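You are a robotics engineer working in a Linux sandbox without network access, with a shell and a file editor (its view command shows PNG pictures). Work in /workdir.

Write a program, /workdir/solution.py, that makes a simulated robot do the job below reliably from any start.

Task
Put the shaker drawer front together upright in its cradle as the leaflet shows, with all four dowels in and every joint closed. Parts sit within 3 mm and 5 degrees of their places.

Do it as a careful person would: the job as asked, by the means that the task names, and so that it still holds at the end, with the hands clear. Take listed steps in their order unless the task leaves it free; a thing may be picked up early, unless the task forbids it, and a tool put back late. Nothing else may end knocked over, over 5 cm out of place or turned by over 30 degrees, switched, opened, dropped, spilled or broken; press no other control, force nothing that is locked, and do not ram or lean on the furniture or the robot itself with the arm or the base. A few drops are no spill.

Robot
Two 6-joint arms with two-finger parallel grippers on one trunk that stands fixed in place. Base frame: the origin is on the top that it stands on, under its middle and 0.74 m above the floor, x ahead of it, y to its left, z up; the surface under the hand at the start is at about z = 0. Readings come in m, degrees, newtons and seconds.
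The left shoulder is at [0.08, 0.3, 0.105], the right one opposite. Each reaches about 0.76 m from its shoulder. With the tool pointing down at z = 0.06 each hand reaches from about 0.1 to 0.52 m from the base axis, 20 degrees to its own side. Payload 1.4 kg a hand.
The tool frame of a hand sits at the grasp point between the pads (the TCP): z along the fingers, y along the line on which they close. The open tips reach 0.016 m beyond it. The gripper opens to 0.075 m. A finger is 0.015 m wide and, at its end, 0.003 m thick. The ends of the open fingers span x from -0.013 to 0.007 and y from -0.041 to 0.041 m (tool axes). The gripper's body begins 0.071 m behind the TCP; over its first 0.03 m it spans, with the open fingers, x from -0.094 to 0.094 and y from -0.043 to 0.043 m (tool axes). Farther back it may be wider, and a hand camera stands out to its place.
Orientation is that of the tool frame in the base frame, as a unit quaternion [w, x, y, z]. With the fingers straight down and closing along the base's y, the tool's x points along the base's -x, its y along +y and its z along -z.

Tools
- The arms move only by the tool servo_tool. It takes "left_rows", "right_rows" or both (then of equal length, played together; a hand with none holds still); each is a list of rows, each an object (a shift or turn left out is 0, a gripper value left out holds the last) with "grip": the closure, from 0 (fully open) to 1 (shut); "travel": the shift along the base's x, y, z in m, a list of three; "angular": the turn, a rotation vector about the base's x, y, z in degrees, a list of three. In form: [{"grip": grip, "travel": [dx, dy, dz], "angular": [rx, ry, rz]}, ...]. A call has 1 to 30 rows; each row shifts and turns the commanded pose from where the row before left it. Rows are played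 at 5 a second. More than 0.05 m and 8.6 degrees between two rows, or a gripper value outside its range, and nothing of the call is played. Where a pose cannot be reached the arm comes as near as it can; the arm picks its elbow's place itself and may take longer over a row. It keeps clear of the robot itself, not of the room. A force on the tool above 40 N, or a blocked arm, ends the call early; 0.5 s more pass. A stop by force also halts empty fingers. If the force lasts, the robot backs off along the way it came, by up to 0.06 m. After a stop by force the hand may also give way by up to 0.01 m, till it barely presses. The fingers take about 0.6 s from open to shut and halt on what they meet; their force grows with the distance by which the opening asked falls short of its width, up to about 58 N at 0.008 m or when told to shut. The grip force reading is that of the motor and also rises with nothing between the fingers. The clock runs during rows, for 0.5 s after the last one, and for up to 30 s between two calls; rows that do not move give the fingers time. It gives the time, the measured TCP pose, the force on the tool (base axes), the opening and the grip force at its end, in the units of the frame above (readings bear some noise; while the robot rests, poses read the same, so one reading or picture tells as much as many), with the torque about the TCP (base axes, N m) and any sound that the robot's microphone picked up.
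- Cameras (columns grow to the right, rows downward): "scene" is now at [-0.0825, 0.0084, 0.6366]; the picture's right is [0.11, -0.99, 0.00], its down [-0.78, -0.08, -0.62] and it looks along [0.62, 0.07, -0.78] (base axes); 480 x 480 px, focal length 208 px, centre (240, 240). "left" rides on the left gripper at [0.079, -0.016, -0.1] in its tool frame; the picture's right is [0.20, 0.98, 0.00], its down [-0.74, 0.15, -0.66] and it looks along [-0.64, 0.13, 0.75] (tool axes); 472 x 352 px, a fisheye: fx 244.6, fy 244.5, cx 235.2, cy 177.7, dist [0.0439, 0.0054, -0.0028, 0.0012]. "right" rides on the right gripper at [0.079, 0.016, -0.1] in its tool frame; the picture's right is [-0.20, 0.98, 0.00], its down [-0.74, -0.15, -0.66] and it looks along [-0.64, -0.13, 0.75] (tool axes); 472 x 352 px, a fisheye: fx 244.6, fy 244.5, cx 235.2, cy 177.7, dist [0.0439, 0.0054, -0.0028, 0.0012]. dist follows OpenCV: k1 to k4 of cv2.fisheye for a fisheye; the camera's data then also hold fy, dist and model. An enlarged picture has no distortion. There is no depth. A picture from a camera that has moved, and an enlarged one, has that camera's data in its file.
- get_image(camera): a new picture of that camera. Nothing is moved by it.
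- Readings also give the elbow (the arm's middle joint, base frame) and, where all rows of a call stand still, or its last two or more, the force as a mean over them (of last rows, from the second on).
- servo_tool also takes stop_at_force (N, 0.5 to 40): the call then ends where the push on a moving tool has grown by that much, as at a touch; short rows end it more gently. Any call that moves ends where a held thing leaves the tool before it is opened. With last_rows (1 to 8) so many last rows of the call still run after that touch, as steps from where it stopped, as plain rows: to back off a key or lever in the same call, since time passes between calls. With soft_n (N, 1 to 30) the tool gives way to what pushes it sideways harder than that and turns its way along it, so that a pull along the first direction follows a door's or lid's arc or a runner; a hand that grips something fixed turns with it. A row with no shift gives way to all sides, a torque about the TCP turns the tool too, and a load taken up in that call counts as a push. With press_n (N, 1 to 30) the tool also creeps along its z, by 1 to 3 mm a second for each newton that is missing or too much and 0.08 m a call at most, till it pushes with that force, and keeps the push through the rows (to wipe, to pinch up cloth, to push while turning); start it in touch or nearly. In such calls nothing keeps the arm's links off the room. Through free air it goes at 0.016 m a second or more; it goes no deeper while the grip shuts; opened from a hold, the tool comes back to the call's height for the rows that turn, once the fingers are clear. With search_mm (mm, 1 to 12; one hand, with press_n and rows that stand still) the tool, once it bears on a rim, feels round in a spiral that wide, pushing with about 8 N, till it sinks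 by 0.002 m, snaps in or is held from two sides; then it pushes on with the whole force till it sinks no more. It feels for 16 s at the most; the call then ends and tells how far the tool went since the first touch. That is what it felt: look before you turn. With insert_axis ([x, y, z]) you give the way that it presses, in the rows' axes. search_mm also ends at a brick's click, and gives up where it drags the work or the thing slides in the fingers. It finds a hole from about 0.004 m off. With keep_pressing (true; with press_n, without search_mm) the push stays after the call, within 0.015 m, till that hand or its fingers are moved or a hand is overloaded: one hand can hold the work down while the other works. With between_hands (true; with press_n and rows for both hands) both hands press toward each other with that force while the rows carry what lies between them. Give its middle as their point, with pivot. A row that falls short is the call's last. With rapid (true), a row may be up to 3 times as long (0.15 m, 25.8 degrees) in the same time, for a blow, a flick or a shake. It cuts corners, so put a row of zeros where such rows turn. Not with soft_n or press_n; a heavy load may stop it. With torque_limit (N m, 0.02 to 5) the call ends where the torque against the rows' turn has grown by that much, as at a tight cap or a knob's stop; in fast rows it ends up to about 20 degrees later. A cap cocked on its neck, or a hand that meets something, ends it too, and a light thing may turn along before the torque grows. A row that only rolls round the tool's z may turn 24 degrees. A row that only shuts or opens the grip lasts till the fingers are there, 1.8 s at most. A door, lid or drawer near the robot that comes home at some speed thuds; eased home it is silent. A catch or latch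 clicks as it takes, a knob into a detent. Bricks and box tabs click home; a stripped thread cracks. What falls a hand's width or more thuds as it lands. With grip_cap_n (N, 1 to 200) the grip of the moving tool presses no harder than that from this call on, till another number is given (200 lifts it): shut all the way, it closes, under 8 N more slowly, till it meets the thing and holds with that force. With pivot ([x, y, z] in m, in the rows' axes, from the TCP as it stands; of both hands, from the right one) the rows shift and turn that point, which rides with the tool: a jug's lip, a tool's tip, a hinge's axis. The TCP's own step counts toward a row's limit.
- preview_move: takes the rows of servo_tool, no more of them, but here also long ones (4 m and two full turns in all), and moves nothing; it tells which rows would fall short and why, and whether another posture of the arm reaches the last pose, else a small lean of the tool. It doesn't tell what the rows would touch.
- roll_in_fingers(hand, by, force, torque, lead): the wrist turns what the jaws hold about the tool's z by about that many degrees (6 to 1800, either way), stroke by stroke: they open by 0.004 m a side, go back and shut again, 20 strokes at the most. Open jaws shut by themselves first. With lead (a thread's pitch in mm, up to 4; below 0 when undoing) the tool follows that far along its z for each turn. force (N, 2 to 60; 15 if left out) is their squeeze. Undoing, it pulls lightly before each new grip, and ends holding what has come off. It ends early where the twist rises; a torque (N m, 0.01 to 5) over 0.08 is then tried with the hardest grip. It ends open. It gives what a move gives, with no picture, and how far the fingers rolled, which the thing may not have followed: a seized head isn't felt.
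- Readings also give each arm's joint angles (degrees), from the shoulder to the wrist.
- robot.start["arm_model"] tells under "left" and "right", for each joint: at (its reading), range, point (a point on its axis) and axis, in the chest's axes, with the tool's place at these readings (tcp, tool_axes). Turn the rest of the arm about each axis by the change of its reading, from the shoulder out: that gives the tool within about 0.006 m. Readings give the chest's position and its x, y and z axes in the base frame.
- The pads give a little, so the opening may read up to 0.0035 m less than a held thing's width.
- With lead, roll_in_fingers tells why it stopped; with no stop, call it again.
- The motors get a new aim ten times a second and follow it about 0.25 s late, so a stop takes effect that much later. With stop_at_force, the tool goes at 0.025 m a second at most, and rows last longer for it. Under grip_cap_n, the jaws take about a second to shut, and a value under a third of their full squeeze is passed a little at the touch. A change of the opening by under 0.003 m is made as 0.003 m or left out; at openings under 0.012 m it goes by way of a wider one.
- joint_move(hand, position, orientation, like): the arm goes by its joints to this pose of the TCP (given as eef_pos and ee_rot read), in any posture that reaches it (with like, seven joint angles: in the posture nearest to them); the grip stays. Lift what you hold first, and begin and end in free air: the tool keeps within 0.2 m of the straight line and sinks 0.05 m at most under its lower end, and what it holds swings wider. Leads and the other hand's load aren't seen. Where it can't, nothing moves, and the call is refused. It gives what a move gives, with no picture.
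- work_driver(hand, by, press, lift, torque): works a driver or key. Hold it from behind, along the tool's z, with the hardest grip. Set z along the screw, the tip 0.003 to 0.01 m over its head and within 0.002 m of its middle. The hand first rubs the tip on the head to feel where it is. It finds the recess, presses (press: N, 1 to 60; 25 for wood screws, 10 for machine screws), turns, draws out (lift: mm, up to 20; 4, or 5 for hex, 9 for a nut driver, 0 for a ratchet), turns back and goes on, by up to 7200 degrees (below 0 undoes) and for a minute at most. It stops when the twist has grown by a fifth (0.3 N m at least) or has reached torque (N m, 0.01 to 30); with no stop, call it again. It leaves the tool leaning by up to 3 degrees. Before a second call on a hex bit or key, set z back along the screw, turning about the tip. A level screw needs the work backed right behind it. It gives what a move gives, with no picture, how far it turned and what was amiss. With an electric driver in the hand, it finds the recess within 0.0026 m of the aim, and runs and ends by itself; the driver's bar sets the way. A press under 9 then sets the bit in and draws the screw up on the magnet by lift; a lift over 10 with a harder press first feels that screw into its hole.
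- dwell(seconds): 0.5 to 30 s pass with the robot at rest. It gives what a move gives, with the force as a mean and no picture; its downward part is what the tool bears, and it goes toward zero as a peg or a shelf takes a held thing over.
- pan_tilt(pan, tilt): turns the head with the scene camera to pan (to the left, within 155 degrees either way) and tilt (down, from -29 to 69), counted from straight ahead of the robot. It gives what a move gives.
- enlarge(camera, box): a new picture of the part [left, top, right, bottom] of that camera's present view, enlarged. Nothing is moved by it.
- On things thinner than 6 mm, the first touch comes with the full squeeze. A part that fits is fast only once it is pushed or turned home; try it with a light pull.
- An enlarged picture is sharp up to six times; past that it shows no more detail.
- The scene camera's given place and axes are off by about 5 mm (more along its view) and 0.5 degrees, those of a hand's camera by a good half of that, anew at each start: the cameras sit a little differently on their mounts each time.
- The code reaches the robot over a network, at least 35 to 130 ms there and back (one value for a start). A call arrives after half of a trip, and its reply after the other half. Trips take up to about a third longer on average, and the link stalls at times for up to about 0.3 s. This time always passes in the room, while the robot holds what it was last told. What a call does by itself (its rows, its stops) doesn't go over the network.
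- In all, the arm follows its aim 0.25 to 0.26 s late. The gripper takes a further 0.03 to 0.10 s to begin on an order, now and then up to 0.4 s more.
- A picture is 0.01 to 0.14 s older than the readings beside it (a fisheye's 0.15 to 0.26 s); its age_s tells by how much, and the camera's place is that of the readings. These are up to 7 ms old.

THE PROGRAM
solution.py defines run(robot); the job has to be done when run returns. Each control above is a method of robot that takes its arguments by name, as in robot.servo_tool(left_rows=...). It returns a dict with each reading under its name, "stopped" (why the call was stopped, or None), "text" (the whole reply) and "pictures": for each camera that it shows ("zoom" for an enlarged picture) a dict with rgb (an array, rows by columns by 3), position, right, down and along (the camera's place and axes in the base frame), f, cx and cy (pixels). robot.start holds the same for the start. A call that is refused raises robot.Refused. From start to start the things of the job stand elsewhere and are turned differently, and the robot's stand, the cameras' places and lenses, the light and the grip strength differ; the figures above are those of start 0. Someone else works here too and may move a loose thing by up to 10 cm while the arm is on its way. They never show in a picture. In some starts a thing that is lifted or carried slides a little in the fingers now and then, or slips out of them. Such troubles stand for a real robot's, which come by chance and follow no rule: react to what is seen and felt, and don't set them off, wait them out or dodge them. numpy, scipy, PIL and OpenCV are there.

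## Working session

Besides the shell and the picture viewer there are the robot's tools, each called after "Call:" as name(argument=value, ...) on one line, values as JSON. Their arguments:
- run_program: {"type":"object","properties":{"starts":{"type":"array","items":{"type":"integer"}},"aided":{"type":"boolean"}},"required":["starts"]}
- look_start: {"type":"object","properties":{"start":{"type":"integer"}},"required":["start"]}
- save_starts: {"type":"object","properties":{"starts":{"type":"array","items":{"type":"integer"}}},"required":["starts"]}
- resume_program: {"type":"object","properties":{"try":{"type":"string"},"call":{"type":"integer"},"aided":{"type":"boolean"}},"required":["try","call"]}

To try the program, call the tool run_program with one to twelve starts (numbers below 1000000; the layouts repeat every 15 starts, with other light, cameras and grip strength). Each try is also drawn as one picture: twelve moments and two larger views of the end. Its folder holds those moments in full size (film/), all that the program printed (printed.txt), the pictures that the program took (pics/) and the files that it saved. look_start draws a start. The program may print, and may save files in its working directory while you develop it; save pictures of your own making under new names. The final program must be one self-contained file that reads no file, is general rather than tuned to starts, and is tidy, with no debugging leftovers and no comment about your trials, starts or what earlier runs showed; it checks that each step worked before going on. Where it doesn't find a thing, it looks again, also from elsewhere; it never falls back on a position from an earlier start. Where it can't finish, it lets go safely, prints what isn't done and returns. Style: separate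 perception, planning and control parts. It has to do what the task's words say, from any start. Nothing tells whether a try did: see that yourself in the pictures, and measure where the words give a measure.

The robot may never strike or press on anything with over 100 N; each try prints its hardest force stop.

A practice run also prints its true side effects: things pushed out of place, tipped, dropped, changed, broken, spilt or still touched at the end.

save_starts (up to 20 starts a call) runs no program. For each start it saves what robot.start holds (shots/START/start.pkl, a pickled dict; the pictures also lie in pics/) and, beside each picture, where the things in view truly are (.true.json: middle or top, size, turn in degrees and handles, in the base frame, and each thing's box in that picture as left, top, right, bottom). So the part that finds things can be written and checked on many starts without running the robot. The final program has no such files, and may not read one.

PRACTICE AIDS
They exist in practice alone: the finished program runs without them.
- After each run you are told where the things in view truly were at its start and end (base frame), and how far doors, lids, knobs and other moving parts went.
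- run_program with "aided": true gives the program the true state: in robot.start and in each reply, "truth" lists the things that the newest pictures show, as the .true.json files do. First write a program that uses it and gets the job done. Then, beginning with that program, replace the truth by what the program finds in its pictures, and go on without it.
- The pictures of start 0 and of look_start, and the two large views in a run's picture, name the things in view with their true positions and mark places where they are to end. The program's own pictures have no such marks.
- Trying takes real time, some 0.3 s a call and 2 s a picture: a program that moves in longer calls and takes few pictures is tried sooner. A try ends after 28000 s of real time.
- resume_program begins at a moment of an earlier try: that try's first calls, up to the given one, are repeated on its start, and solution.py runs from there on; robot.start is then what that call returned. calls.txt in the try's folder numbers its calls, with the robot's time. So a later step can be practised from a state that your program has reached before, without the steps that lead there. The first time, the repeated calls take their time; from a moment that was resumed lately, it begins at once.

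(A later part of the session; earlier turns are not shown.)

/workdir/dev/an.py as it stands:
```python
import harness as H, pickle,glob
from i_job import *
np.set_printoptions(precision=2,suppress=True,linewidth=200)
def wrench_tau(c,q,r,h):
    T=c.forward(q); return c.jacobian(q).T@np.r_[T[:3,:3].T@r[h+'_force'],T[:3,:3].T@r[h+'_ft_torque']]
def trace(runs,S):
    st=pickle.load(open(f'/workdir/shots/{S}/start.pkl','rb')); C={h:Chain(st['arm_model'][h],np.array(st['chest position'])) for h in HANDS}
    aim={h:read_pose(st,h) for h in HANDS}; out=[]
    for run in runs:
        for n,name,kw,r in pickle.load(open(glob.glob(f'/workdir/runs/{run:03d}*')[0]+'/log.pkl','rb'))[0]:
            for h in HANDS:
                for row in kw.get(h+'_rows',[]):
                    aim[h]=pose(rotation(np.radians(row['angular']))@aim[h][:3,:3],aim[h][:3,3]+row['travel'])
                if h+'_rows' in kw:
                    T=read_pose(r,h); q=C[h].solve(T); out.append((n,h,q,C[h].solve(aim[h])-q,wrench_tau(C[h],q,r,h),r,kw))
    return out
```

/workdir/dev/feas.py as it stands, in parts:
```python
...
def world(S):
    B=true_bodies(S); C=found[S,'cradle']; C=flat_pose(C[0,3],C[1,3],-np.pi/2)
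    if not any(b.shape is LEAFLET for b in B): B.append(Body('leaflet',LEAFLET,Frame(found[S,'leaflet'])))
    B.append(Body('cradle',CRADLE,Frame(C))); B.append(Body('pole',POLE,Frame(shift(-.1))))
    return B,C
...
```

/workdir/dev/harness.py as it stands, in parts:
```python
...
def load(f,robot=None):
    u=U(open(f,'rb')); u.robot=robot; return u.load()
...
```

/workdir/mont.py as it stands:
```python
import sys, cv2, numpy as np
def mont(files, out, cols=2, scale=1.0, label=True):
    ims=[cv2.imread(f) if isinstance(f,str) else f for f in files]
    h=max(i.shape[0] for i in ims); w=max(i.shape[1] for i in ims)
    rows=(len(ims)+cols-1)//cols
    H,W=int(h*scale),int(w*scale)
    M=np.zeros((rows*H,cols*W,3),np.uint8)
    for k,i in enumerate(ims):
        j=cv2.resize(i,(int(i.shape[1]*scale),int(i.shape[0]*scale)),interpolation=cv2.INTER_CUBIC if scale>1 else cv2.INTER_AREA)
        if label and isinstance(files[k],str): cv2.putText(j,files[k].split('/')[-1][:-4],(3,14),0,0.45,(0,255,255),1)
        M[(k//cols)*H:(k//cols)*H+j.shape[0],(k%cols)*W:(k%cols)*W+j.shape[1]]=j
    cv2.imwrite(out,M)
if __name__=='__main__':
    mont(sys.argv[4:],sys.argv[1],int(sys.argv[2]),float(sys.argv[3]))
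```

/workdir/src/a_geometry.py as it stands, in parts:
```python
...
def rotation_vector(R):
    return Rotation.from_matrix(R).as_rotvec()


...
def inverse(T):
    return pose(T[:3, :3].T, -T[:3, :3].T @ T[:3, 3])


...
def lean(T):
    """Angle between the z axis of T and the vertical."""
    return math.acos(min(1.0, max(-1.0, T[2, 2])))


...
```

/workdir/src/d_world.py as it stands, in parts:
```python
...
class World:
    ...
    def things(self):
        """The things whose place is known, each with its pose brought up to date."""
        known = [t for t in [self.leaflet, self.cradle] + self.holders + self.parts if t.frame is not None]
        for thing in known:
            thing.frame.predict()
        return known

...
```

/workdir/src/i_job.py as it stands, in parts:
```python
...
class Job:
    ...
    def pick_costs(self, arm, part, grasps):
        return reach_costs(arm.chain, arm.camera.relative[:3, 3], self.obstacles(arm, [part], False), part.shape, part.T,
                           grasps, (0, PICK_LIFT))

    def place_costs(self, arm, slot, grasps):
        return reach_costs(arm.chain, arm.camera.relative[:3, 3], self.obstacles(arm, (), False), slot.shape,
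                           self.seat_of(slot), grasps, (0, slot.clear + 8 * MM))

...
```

```bash
cd /workdir && cut -c1-190 runs/017_start0/printed.txt | head -120
```

```text
  [9] fit | lea:0.76/74 cra:0.90/109 sti:0.97/36 pan:0.95/38 dow:0.96/49 rai:0.95/99 rai:0.76/122 sti:0.79/23 mun:0.88/23 sti:0.96/27 pan:0.88/16 pan:0.93/28
@9 bottom rail
== bottom rail left 0.28 [ 0.  0. 13.] 10 0.019
  [12] fit tool 5.1mm 4.55° | cra:0.95/19 sti:0.89/17 rai:0.99/95 fin:0.81/31 fin:0.81/31
  [16] fit tool 2.1mm 0.17° | cra:0.91/10 sti:0.90/9 rai:0.99/222
groove [np.float64(403.967222420337), np.float64(239.26950706069496)]
shut 0.0187 [0.7 0.6 0.8]
  [23] fit tool 0.8mm 0.15° | cra:0.93/14 sti:0.80/9 rai*:0.98/45
@23 picked
  [26] fit tool 7.5mm 1.04° | lea:0.97/30 cra:0.97/31 rai*:0.54/49 rai:0.93/26
@26 over
  [30] fit tool 1.8mm 0.34° | lea:0.96/53 cra:0.94/139 rai*:0.16/207 rai:0.78/82
look [-1.8 -0.2 29.7] lean [ 0.1 -0.6  0.2] F [ 1.  -1.2 -1.6]
steer [ 0.3 -0.6 24.7] lean [-0.3  0.3 -0.1] F [-2.4  1.9 -4.8]
  [37] fit tool 0.6mm 0.07° | lea:0.97/59 cra:0.97/140 rai*:0.17/214 rai:0.77/82
look [-0.2 -0.4 24.6] lean [-0.1  0.  -0. ] F [-2.4  1.9 -4.8]
down [ 0.1 -0.3 20.1] lean [-0.1  0.  -0. ] F [-0.6  0.3 -1.8]
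down [-0.1 -0.3 16.5] lean [-0.3  0.  -0.1] F [ 0.9  0.2 -0.9]
@39 entered
push 3.0 [ 0.4 -0.5  7.9] lean [-0.1 -0.2 -0.1] F [-0.2  0.   7.1]
  [43] fit tool 0.4mm 0.15° | lea:0.95/61 cra:0.89/160 rai*:0.16/181 rai:0.78/78
look [ 0.1 -0.5  8.2] lean [-0.1 -0.2 -0.1] F [-0.2  0.   7.1]
push 10.0 [ 0.8  0.2 10.1] lean [ 0.3 -0.5  0.1] F [-1.2  0.6 14.3]
  [47] fit tool 1.9mm 0.32° | lea:0.95/61 cra:0.92/134 rai*:0.17/183 rai:0.78/77
look [ 0.1 -0.5  8.5] lean [ 0.1 -0.3 -0.1] F [-1.2  0.6 14.3]
push 17.0 [ 0.9 -1.1  9.1] lean [ 0.2 -0.4 -0.3] F [-1.6  0.4 19.9]
  [51] fit tool 1.0mm 0.17° | lea:0.95/60 cra:0.89/137 rai*:0.15/184 rai:0.77/77
look [ 0.3 -0.5  8.6] lean [ 0.1 -0.3 -0.1] F [-1.6  0.4 19.9]
push 24.0 [-0.6 -1.8  7.1] lean [-0.1 -0.2 -0.2] F [ 0.8  1.6 26.5]
  [55] fit tool 2.1mm 0.36° | lea:0.97/59 cra:0.87/138 rai*:0.15/182 rai:0.78/77
look [ 0.3 -0.5  8.6] lean [ 0.  -0.4 -0.2] F [ 0.8  1.6 26.5]
push 31.0 [ 0.3 -0.5  6.2] lean [ 0.  -0.4 -0.2] F [-0.9  0.8 32.8]
  [59] fit tool 2.3mm 0.21° | lea:0.95/59 cra:0.89/129 rai*:0.18/184 rai:0.78/77
look [ 0.1 -0.5  8.6] lean [ 0.1 -0.5 -0.3] F [-0.9  0.8 32.8]
  [63] fit tool 1.0mm 0.11° | lea:0.95/60 cra:0.86/130 rai*:0.21/184 rai:0.79/76
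look [ 0.  -0.6  8.7] lean [-0.2 -0.4 -0.2] F [-1.9  2.7 -0.3]
  [68] fit tool 0.2mm 0.30° | lea:0.95/61 cra:0.89/126 pan:0.90/9 rai:0.49/307 rai:0.78/77
left [-0.1 -0.4  8.7  0.2  0.2  0.3]
@68 lower left dowel
== lower left dowel right 3.31 [ 0.   0.  15.5] 50 0.0095
  [72] fit tool 8.1mm 4.05° | lea:0.85/19 cra:0.93/13 pan:0.96/23 dow:0.93/27 dow:0.62/12 dow:0.86/13 dow:0.90/19 dow:0.95/19
  [76] fit tool 2.6mm 0.16° | cra:0.90/9 pan:0.98/52 dow:0.99/78 rai:0.96/24 pan:0.88/15 dow:0.62/12 dow:0.69/15 dow:0.75/19 dow:0.94/83
groove None
shut 0.0081 [ 0.2 -0.4  0.4]
  [84] fit tool 0.3mm 0.03° | cra:0.90/9 dow:0.95/21 rai:0.96/27 dow:0.69/15 dow:0.74/18 dow*:0.94/16
@84 picked
  [86] fit tool 13.2mm 1.74° | cra:0.91/34 sti:0.90/19 rai:0.23/46 dow*:0.95/21
@86 over
  [90] fit tool 1.9mm 0.25° | cra:0.85/64 sti:0.74/33 rai:0.23/122 mun:0.35/16 sti:0.59/26 dow*:0.96/52
look [ 2.6  1.8 20.9] lean [-0.5 -0.8 -0. ] F [ 0.3 -0.7 -0.7]
steer [ 0.2 -0.2 19.8] lean [-0.2 -0.1  0.1] F [0.  1.2 0.3]
  [98] fit tool 1.0mm 0.14° | cra:0.98/60 sti:0.72/35 rai:0.38/116 mun:0.41/16 sti:0.59/26 dow*:0.94/48
look [-0.4 -1.7 19.6] lean [-0.2 -0.1  0.6] F [0.  1.2 0.3]
steer [ 0.1 -0.4 21.1] lean [-0.2 -0.   0.1] F [ -3.7 -10.7  -2.7]
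  [103] fit tool 1.0mm 0.09° | cra:0.87/61 sti:0.80/40 rai:0.41/114 mun:0.31/15 sti:0.71/27 dow*:0.99/67
look [-0.1 -1.3 22. ] lean [-0.3 -0.   0.3] F [ -3.7 -10.7  -2.7]
steer [ 0.4  0.3 23.8] lean [-0.3 -0.2 -0.1] F [0.1 1.9 0. ]
  [111] fit tool 0.8mm 0.06° | cra:0.85/59 sti:0.79/37 rai:0.39/118 mun:0.25/15 sti:0.73/25 dow*:0.99/68
look [ 0.6  0.2 22.9] lean [-0.3 -0.3 -0. ] F [0.1 1.9 0. ]
down [ 0.5  0.3 11.5] lean [-0.5 -0.7  0. ] F [ 0.1  0.9 -0.2]
@112 entered
push 3.0 [-1.3 -0.5  8.1] lean [0.  1.  0.1] F [-1.7 -3.6  4.2]
  [116] fit tool 3.1mm 0.40° | cra:0.84/57 sti:0.48/24 rai:0.23/90 mun:0.27/14 sti:0.27/14 dow*:0.94/16
look [-0.2  1.1  5.7] lean [-0.   0.6 -0. ] F [-1.7 -3.6  4.2]
push 10.0 [-3.4 -1.4  7.8] lean [0.  1.1 0.4] F [ 0.2  1.4 12. ]
  [120] fit tool 6.2mm 0.87° | cra:0.68/72 sti:0.43/20 rai:0.17/80 mun:0.14/13 sti:0.25/15 dow*:0.93/14
look [-0.2  1.1  2.9] lean [ 0.1  0.3 -0. ] F [ 0.2  1.4 12. ]
push 17.0 [-0.5 -1.5 -0.6] lean [-0.2  0.   0.3] F [-0.3 -1.8 15.1]
  [124] fit tool 2.6mm 0.41° | cra:0.93/55 sti:0.44/17 rai:0.29/89 mun:0.21/13 sti:0.35/19
look [ 0.2  0.7 -2. ] lean [-0.1 -0.1 -0.1] F [-0.3 -1.8 15.1]
  [128] fit tool 2.1mm 0.45° | cra:0.95/61 sti:0.50/17 rai:0.28/84 mun:0.21/13 sti:0.38/25
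look [ 0.1  0.8 -2.1] lean [ 0.1  0.3 -0.2] F [1.6 3.  1.2]
  [133] fit tool 1.0mm 0.22° | cra:0.97/57 sti:0.90/60 rai:0.26/112 mun:0.43/13 sti:0.76/24 dow:0.95/64
left [ 0.2 -0.2 -1.9  0.4  0.2  0.1]
@133 lower right dowel
== lower right dowel right 1.69 [ 0.   0.  15.5] 15 0.0095
  [136] fit tool 5.6mm 0.26° | lea:0.64/21 cra:0.74/22 pan:0.95/21 dow:0.97/65 rai:0.42/11 pan:0.90/9 dow:0.65/19 dow:0.73/21 dow:0.68/21
  [140] fit tool 1.2mm 0.37° | lea:0.76/24 cra:0.86/13 pan:0.97/37 dow:0.99/145 dow:0.70/22 dow:0.87/76 dow:0.82/21
groove None
shut 0.0078 [ 0.2 -0.1  1. ]
  [147] fit tool 0.7mm 0.25° | lea:0.76/24 cra:0.86/13 pan:0.94/17 dow:0.99/81 dow:0.76/16 dow*:0.79/23 dow:0.77/21
@147 picked
  [149] fit tool 4.0mm 0.67° | lea:0.54/49 cra:0.78/54 rai:0.65/22 rai:0.98/41 dow*:0.68/24
@149 over
  [153] fit tool 1.3mm 0.17° | lea:0.77/68 cra:0.75/188 pan:0.64/10 rai:0.23/137 rai:0.97/133 pan:0.83/11 dow*:0.85/92 dow:0.93/14
look [ 0.1 -1.  27.8] lean [-0.3 -0.3  0.2] F [0.8 0.  1.3]
steer [-0.1  0.4 24.5] lean [-0.2 -0.2  0.2] F [-0.1  0.3  1. ]
steer [-0.9  1.5 21.7] lean [-0.2  0.  -0.2] F [0.7 1.3 0.5]
  [162] fit tool 1.2mm 0.32° | lea:0.81/66 cra:0.78/185 rai:0.23/145 rai:0.96/134 pan:0.83/11 dow*:0.74/65 dow:0.93/13
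look [-2.   0.7 21.9] lean [-0.1  0.1 -0.1] F [0.7 1.3 0.5]
steer [ 0.1  0.5 23.1] lean [-0.2 -0.   0.3] F [-0.4  1.3  0.3]
  [169] fit tool 0.3mm 0.17° | lea:0.79/67 cra:0.80/177 rai:0.22/150 rai:0.96/134 pan:0.92/12 dow*:0.74/69 dow:0.93/14
look [ 0.5  0.7 23.1] lean [-0.  -0.   0.1] F [-0.4  1.3  0.3]
steer [-0.2 -0.  23.1] lean [-0.2  0.1 -0.3] F [-0.4 -1.3 -0.4]
  [173] fit tool 0.6mm 0.10° | lea:0.81/66 cra:0.77/190 rai:0.25/139 rai:0.95/134 pan:0.92/11 dow*:0.77/69 dow:0.93/13
look [ 0.4  0.3 23.1] lean [-0.1 -0.  -0.4] F [-0.4 -1.3 -0.4]
down [-0.2 -0.1 14.3] lean [ 0.  -0.1 -0.4] F [0.3 0.3 0.6]
@174 entered
push 3.0 [ 0.5 -0.2  7.6] lean [ 0.4  0.3 -0.2] F [-1.9 -0.4  4.9]
  [178] fit tool 0.7mm 0.13° | lea:0.84/56 cra:0.81/195 rai:0.35/140 rai:0.97/138 pan:0.69/12 dow*:0.93/27 dow:0.93/13
look [0.3 0.2 8.2] lean [ 0.6  0.3 -0.3] F [-1.9 -0.4  4.9]
push 10.0 [-0.3 -0.2  3.5] lean [ 0.1  0.3 -0.2] F [-0.1  0.9 10.9]
  [182] fit tool 0.8mm 0.19° | lea:0.87/51 cra:0.77/197 rai:0.26/135 rai:0.98/138 pan:0.64/13 dow*:0.82/16 dow:0.93/13
look [0.4 0.2 3.2] lean [ 0.2  0.1 -0.2] F [-0.1  0.9 10.9]
push 17.0 [ 0.1 -1.5 -1.3] lean [-0.2 -0.1  0.1] F [ 1.  -0.2 16.9]
  [186] fit tool 1.4mm 0.17° | lea:0.88/51 cra:0.84/190 rai:0.30/133 rai:0.97/139 pan:0.69/12 dow*:0.56/15 dow:0.93/13
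look [ 0.3 -0.2 -1.8] lean [-0.2 -0.2 -0.1] F [ 1.  -0.2 16.9]
  [190] fit tool 0.9mm 0.15° | lea:0.89/52 cra:0.78/199 rai:0.33/129 rai:0.96/139 pan:0.62/12 dow*:0.47/16 dow:0.93/13
look [ 0.2 -0.3 -1.8] lean [-0.1 -0.1 -0.1] F [1.4 1.  0.5]
  [195] fit tool 0.7mm 0.05° | lea:0.82/67 cra:0.75/199 pan:0.69/12 rai:0.34/163 rai:0.95/131 pan:0.92/12 dow:0.52/66 dow:0.93/13
left [ 0.6  0.2 -1.8 -0.  -0.   0.1]
@195 left stile
Traceback (most recent call last):
  File "/workdir/dev/harness.py", line 60, in session
    try: body(job,fresh,cfg)
         ~~~~^^^^^^^^^^^^^^^
  File "solution.py", line 8, in body
    H.mark(slot.name); job.do(slot)
                       ~~~~~~^^^^^^
  File "/workdir/src/i_job.py", line 202, in do
```

View /workdir/runs/017_start0/fits/0195.jpg

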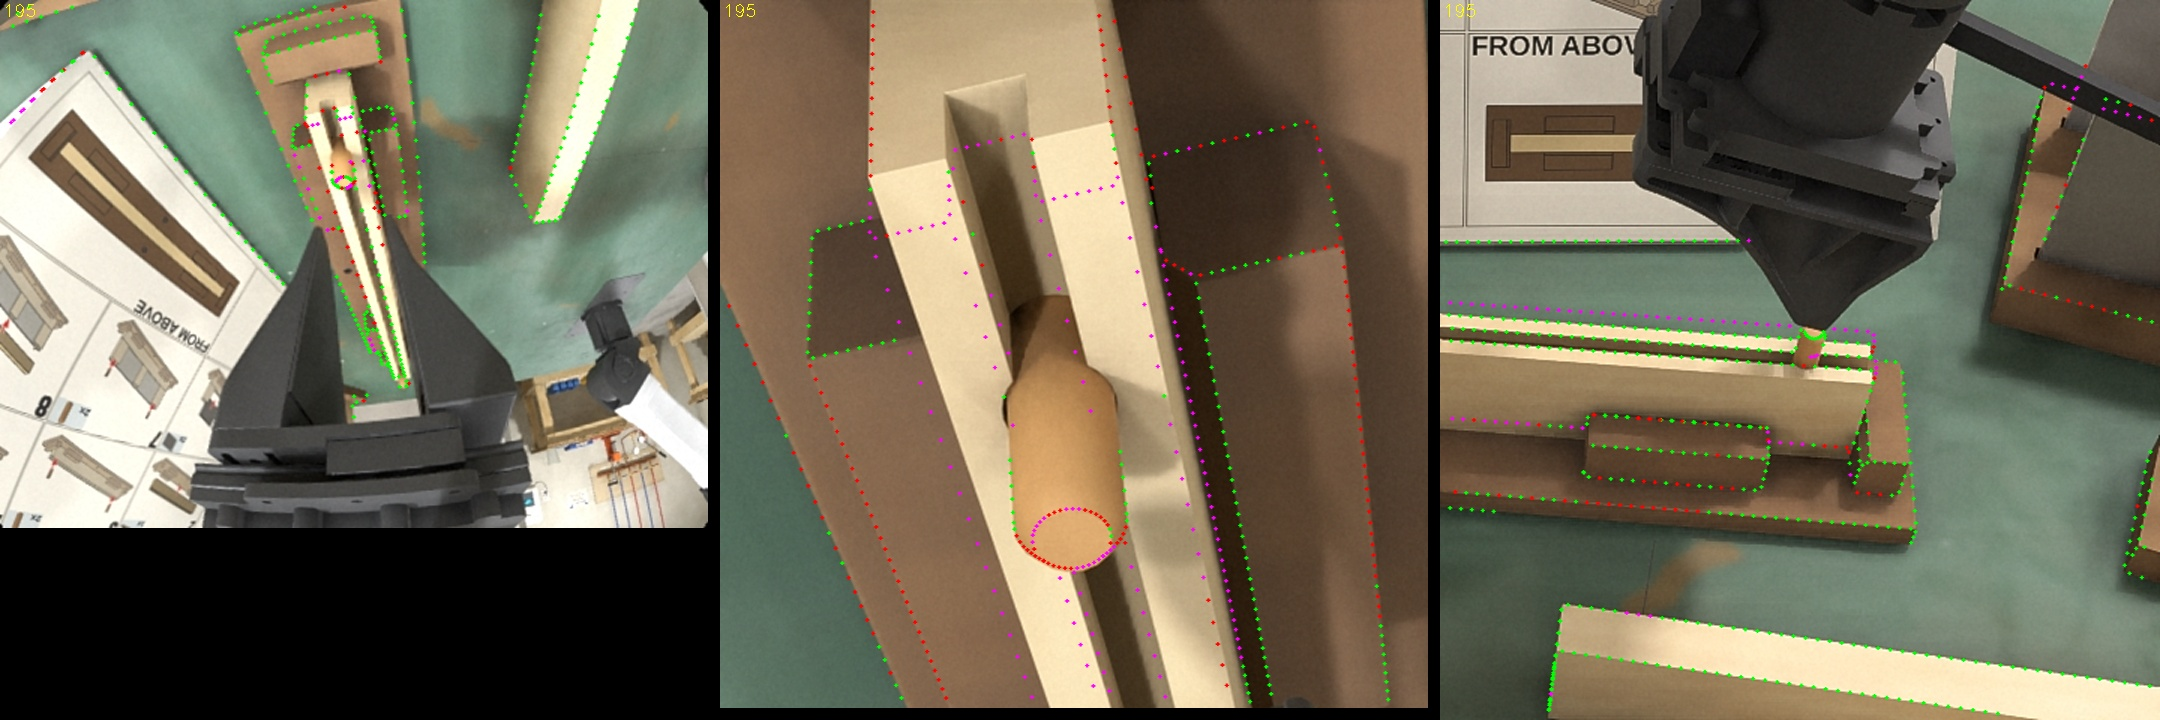

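```bash
cd /workdir && python mont.py view/a.png 2 1.3 runs/017_start0/fits/0023.jpg runs/017_start0/fits/0026.jpg; grep -h "right_grip_width\|left_grip" runs/017_start0/pics/*.json | head -3; cd dev; python - <<'EOF'
from an import *
log=pickle.load(open('/workdir/runs/017_start0/log.pkl','rb'))[0]
for n,name,kw,r in log[18:32]:
    print(n,name,r.get('clock'),r.get('left_grip_width'),r.get('left_force'),r.get('left_eef_pos'),[l for l in r['text'].split('\n') if not l.startswith(('left','right','chest','head','clock'))])
for f in (23,26,39,68):
    j=H.load(f'/workdir/runs/017_start0/state_{f}.pkl'); a=j.arms[0]; j.world.things()
    if a.held: T=inverse(a.held.frame.relative); print(f,T[:3,3]*1000,rotation_vector(T[:3,:3])/DEG)
EOF
```

```text
19 servo_tool 36.0 0.0351 [-0.1, 1.0, 2.0] [0.222, 0.3074, 0.0448] []
20 servo_tool 37.8 0.0351 [0.3, 1.1, 0.4] [0.22, 0.307, 0.0405] []
21 servo_tool 39.7 0.0187 [0.7, 0.6, 0.8] [0.2203, 0.307, 0.04] []
22 servo_tool 42.8 0.0187 [0.2, 0.2, -3.5] [0.2197, 0.3065, 0.0717] []
23 get_image None None None None ['taken']
24 servo_tool 49.8 0.0187 [1.3, -0.8, -2.3] [0.301, -0.0186, 0.2235] []
25 servo_tool 52.3 0.0187 [-0.1, -0.5, -1.0] [0.3814, 0.0654, 0.1044] []
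26 get_image None None None None ['taken']
27 servo_tool 55.3 0.0187 [1.0, -1.2, -1.6] [0.3848, 0.0646, 0.0803] []
28 get_image None None None None ['taken']
29 enlarge None None None None ['4.77 times; it has an f, cx and cy of its own']
30 enlarge None None None None ['6.00 times; it has an f, cx and cy of its own']
31 servo_tool 58.6 0.0187 [-0.8, 0.7, -0.9] [0.3859, 0.0624, 0.0799] []
32 servo_tool 60.4 0.0187 [-1.9, 1.2, -2.2] [0.3843, 0.0623, 0.0751] []
23 [ 0.46  0.23 11.65] [178.64  -0.34 -16.5 ]
26 [-0.48  0.24 11.51] [  0.24 169.38   0.41]
39 [-0.53  0.54 10.88] [ -0.04 170.82  -0.36]
```

View /workdir/view/a.png

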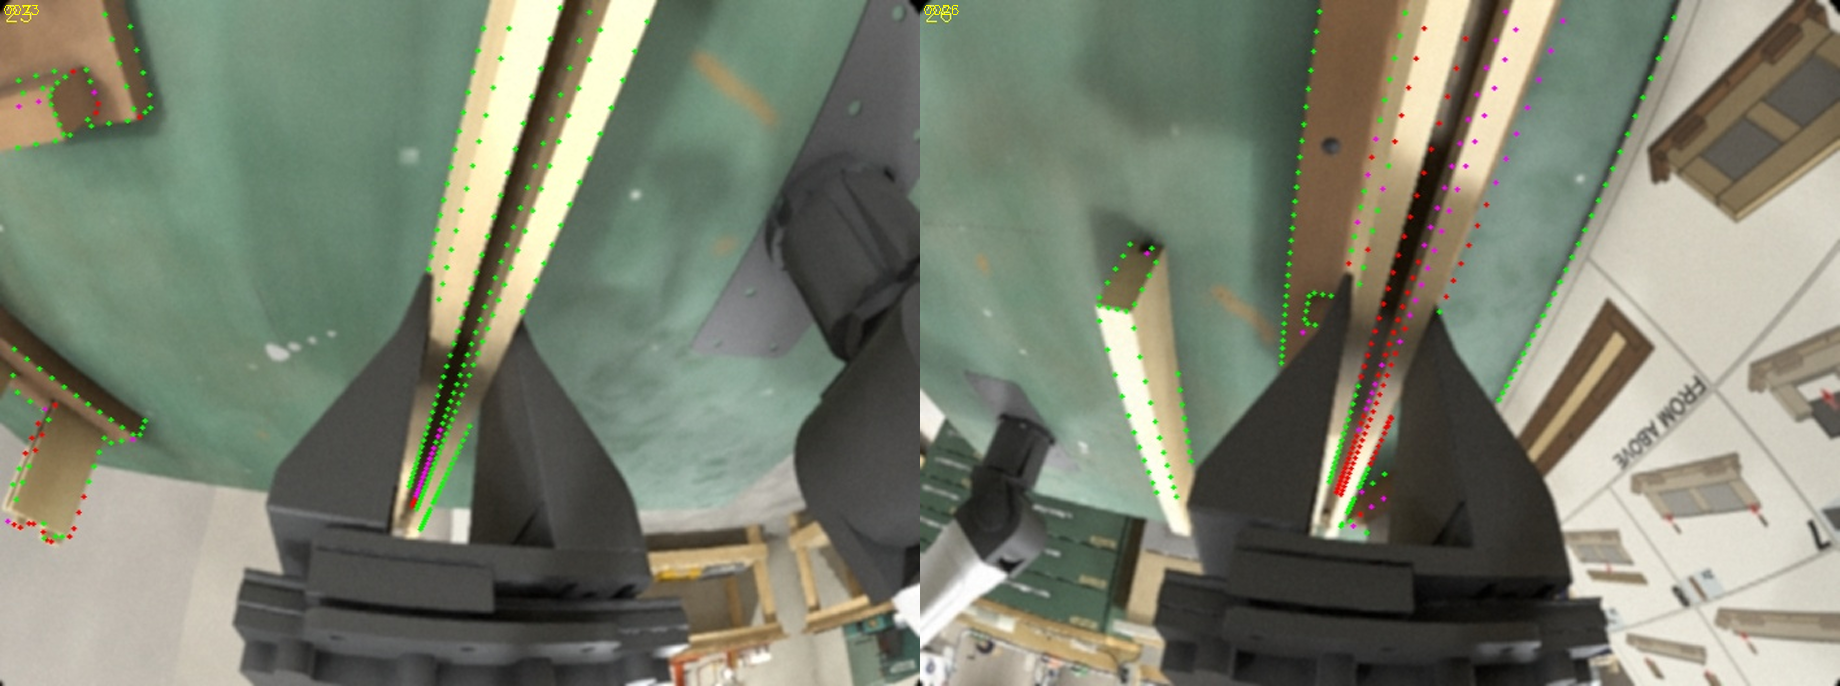

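```bash
cd /workdir && df -h . | tail -1; du -sh runs/017_start0 runs/017_start0/pics; ls runs/017_start0/pics | head -30 | tr '\n' ' '; cat runs/017_start0/pics/$(ls runs/017_start0/pics | grep json | sed -n 14p); echo; head -30 runs/017_start0/calls.txt | tr '\n' ';'; cd dev; python - <<'EOF'
from an import *
j=H.load('/workdir/runs/017_start0/state_195.pkl'); slot=j.slots[3]; G=GRASPS[STILE]
print(len(G))
for arm in j.arms:
    pl=j.place_costs(arm,slot,G)[0]; print(arm.hand,'place',np.isfinite(pl).sum(),[(round(180-lean(g.T)/DEG),round(g.width*1000),round(c,1)) for g,c in zip(G,pl) if np.isfinite(c)][:40])
    for part in j.world.parts:
        if part.shape is STILE:
            pk=j.pick_costs(arm,part,G)[0]; print('  pick',part.T[:3,3],np.isfinite(pk).sum(),[(round(180-lean(g.T)/DEG),round(g.width*1000),round(c,1)) for g,c in zip(G,pk) if np.isfinite(c)][:40])
EOF
```

```text
/dev/vda        252G  1.9G   80G   3% /
66M	runs/017_start0
000_left.json 000_left.png 000_right.json 000_right.png 000_scene.json 000_scene.png 005_scene.json 005_scene.png 006_zoom.json 006_zoom.png 007_zoom.json 007_zoom.png 008_zoom.json 008_zoom.png 009_zoom.json 009_zoom.png 010_zoom.json 010_zoom.png 011_zoom.json 011_zoom.png 016_left.json 016_left.png 020_left.json 020_left.png 021_zoom.json 021_zoom.png 030_left.json 030_left.png 034_left.json 034_left.png {"position": [0.2244, 0.2093, 0.1568], "right": [-0.999, -0.0212, 0.0393], "down": [0.0171, 0.6319, 0.7748], "along": [-0.0413, 0.7748, -0.6309], "f": 244.6, "cx": 235.2, "cy": 177.7, "fy": 244.5, "dist": [0.0439, 0.0054, -0.0028, 0.0012], "model": "fisheye", "age_s": 0.202}
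1 5.0 s servo_tool;2 10.1 s servo_tool;3 10.2 s get_image;4 10.3 s enlarge;5 10.5 s enlarge;6 10.7 s enlarge;7 10.8 s enlarge;8 10.9 s enlarge;9 11.1 s enlarge;10 18.4 s servo_tool;11 24.1 s servo_tool;12 24.2 s get_image;13 27.5 s servo_tool;14 29.2 s servo_tool;15 29.3 s get_image;16 29.7 s enlarge;17 32.2 s servo_tool;18 34.1 s servo_tool;19 36.0 s servo_tool;20 37.8 s servo_tool;21 39.7 s servo_tool;22 42.8 s servo_tool;23 42.9 s get_image;24 49.8 s servo_tool;25 52.3 s servo_tool;26 52.4 s get_image;27 55.3 s servo_tool;28 55.4 s get_image;29 56.0 s enlarge;30 56.1 s enlarge;186
left place 42 [(10, 50, np.float64(2.0)), (10, 50, np.float64(2.5)), (15, 50, np.float64(0.1)), (15, 50, np.float64(0.3)), (20, 50, np.float64(0.0)), (20, 50, np.float64(0.0)), (25, 50, np.float64(0.0)), (25, 50, np.float64(0.0)), (30, 50, np.float64(0.0)), (30, 50, np.float64(0.0)), (35, 50, np.float64(0.0)), (35, 50, np.float64(0.0)), (40, 50, np.float64(0.0)), (40, 50, np.float64(0.0)), (45, 50, np.float64(0.0)), (45, 50, np.float64(0.0)), (50, 50, np.float64(0.0)), (50, 50, np.float64(0.0)), (55, 50, np.float64(0.0)), (55, 50, np.float64(0.0)), (60, 50, np.float64(0.0)), (60, 50, np.float64(0.0)), (65, 50, np.float64(0.0)), (65, 50, np.float64(0.0)), (70, 50, np.float64(0.0)), (70, 50, np.float64(0.0)), (75, 50, np.float64(0.0)), (75, 50, np.float64(0.0)), (80, 50, np.float64(0.0)), (80, 50, np.float64(0.0)), (85, 50, np.float64(0.2)), (85, 50, np.float64(0.3)), (90, 50, np.float64(1.4)), (90, 50, np.float64(1.6)), (95, 50, np.float64(3.1)), (95, 50, np.float64(3.5)), (110, 19, np.float64(3.5)), (115, 19, np.float64(1.6)), (120, 19, np.float64(0.9)), (125, 19, np.float64(0.7))]
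  pick [0.51 0.5  0.06] 26 [(20, 50, np.float64(1.2)), (20, 50, np.float64(1.3)), (25, 50, np.float64(0.0)), (25, 50, np.float64(0.0)), (30, 50, np.float64(0.0)), (30, 50, np.float64(0.0)), (35, 50, np.float64(0.0)), (35, 50, np.float64(0.0)), (40, 50, np.float64(0.0)), (40, 50, np.float64(0.0)), (45, 50, np.float64(0.0)), (45, 50, np.float64(0.0)), (50, 50, np.float64(0.0)), (50, 50, np.float64(0.0)), (55, 50, np.float64(0.0)), (55, 50, np.float64(0.0)), (60, 50, np.float64(0.0)), (60, 50, np.float64(0.0)), (65, 50, np.float64(0.0)), (65, 50, np.float64(0.0)), (70, 50, np.float64(0.0)), (70, 50, np.float64(0.0)), (75, 50, np.float64(0.0)), (75, 50, np.float64(0.0)), (80, 50, np.float64(0.1)), (80, 50, np.float64(0.1))]
  pick [0.58 0.34 0.06] 24 [(30, 50, np.float64(1.7)), (30, 50, np.float64(1.7)), (35, 50, np.float64(0.0)), (35, 50, np.float64(0.0)), (40, 50, np.float64(0.0)), (40, 50, np.float64(0.0)), (45, 50, np.float64(0.0)), (45, 50, np.float64(0.0)), (50, 50, np.float64(0.0)), (50, 50, np.float64(0.0)), (55, 50, np.float64(0.0)), (55, 50, np.float64(0.0)), (60, 50, np.float64(0.0)), (60, 50, np.float64(0.0)), (65, 50, np.float64(0.0)), (65, 50, np.float64(0.0)), (70, 50, np.float64(0.0)), (70, 50, np.float64(0.0)), (75, 50, np.float64(0.0)), (75, 50, np.float64(0.0)), (80, 50, np.float64(0.0)), (80, 50, np.float64(0.1)), (85, 50, np.float64(0.6)), (85, 50, np.float64(0.6))]
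right place 14 [(80, 50, np.float64(1.3)), (80, 50, np.float64(1.2)), (85, 50, np.float64(1.7)), (85, 50, np.float64(1.9)), (90, 50, np.float64(2.3)), (90, 50, np.float64(2.5)), (95, 50, np.float64(2.0)), (95, 50, np.float64(2.2)), (100, 50, np.float64(1.2)), (100, 50, np.float64(1.3)), (55, 19, np.float64(3.7)), (60, 19, np.float64(0.2)), (65, 19, np.float64(0.0)), (70, 19, np.float64(0.4))]
  pick [0.51 0.5  0.06] 0 []
  pick [0.58 0.34 0.06] 0 []
```

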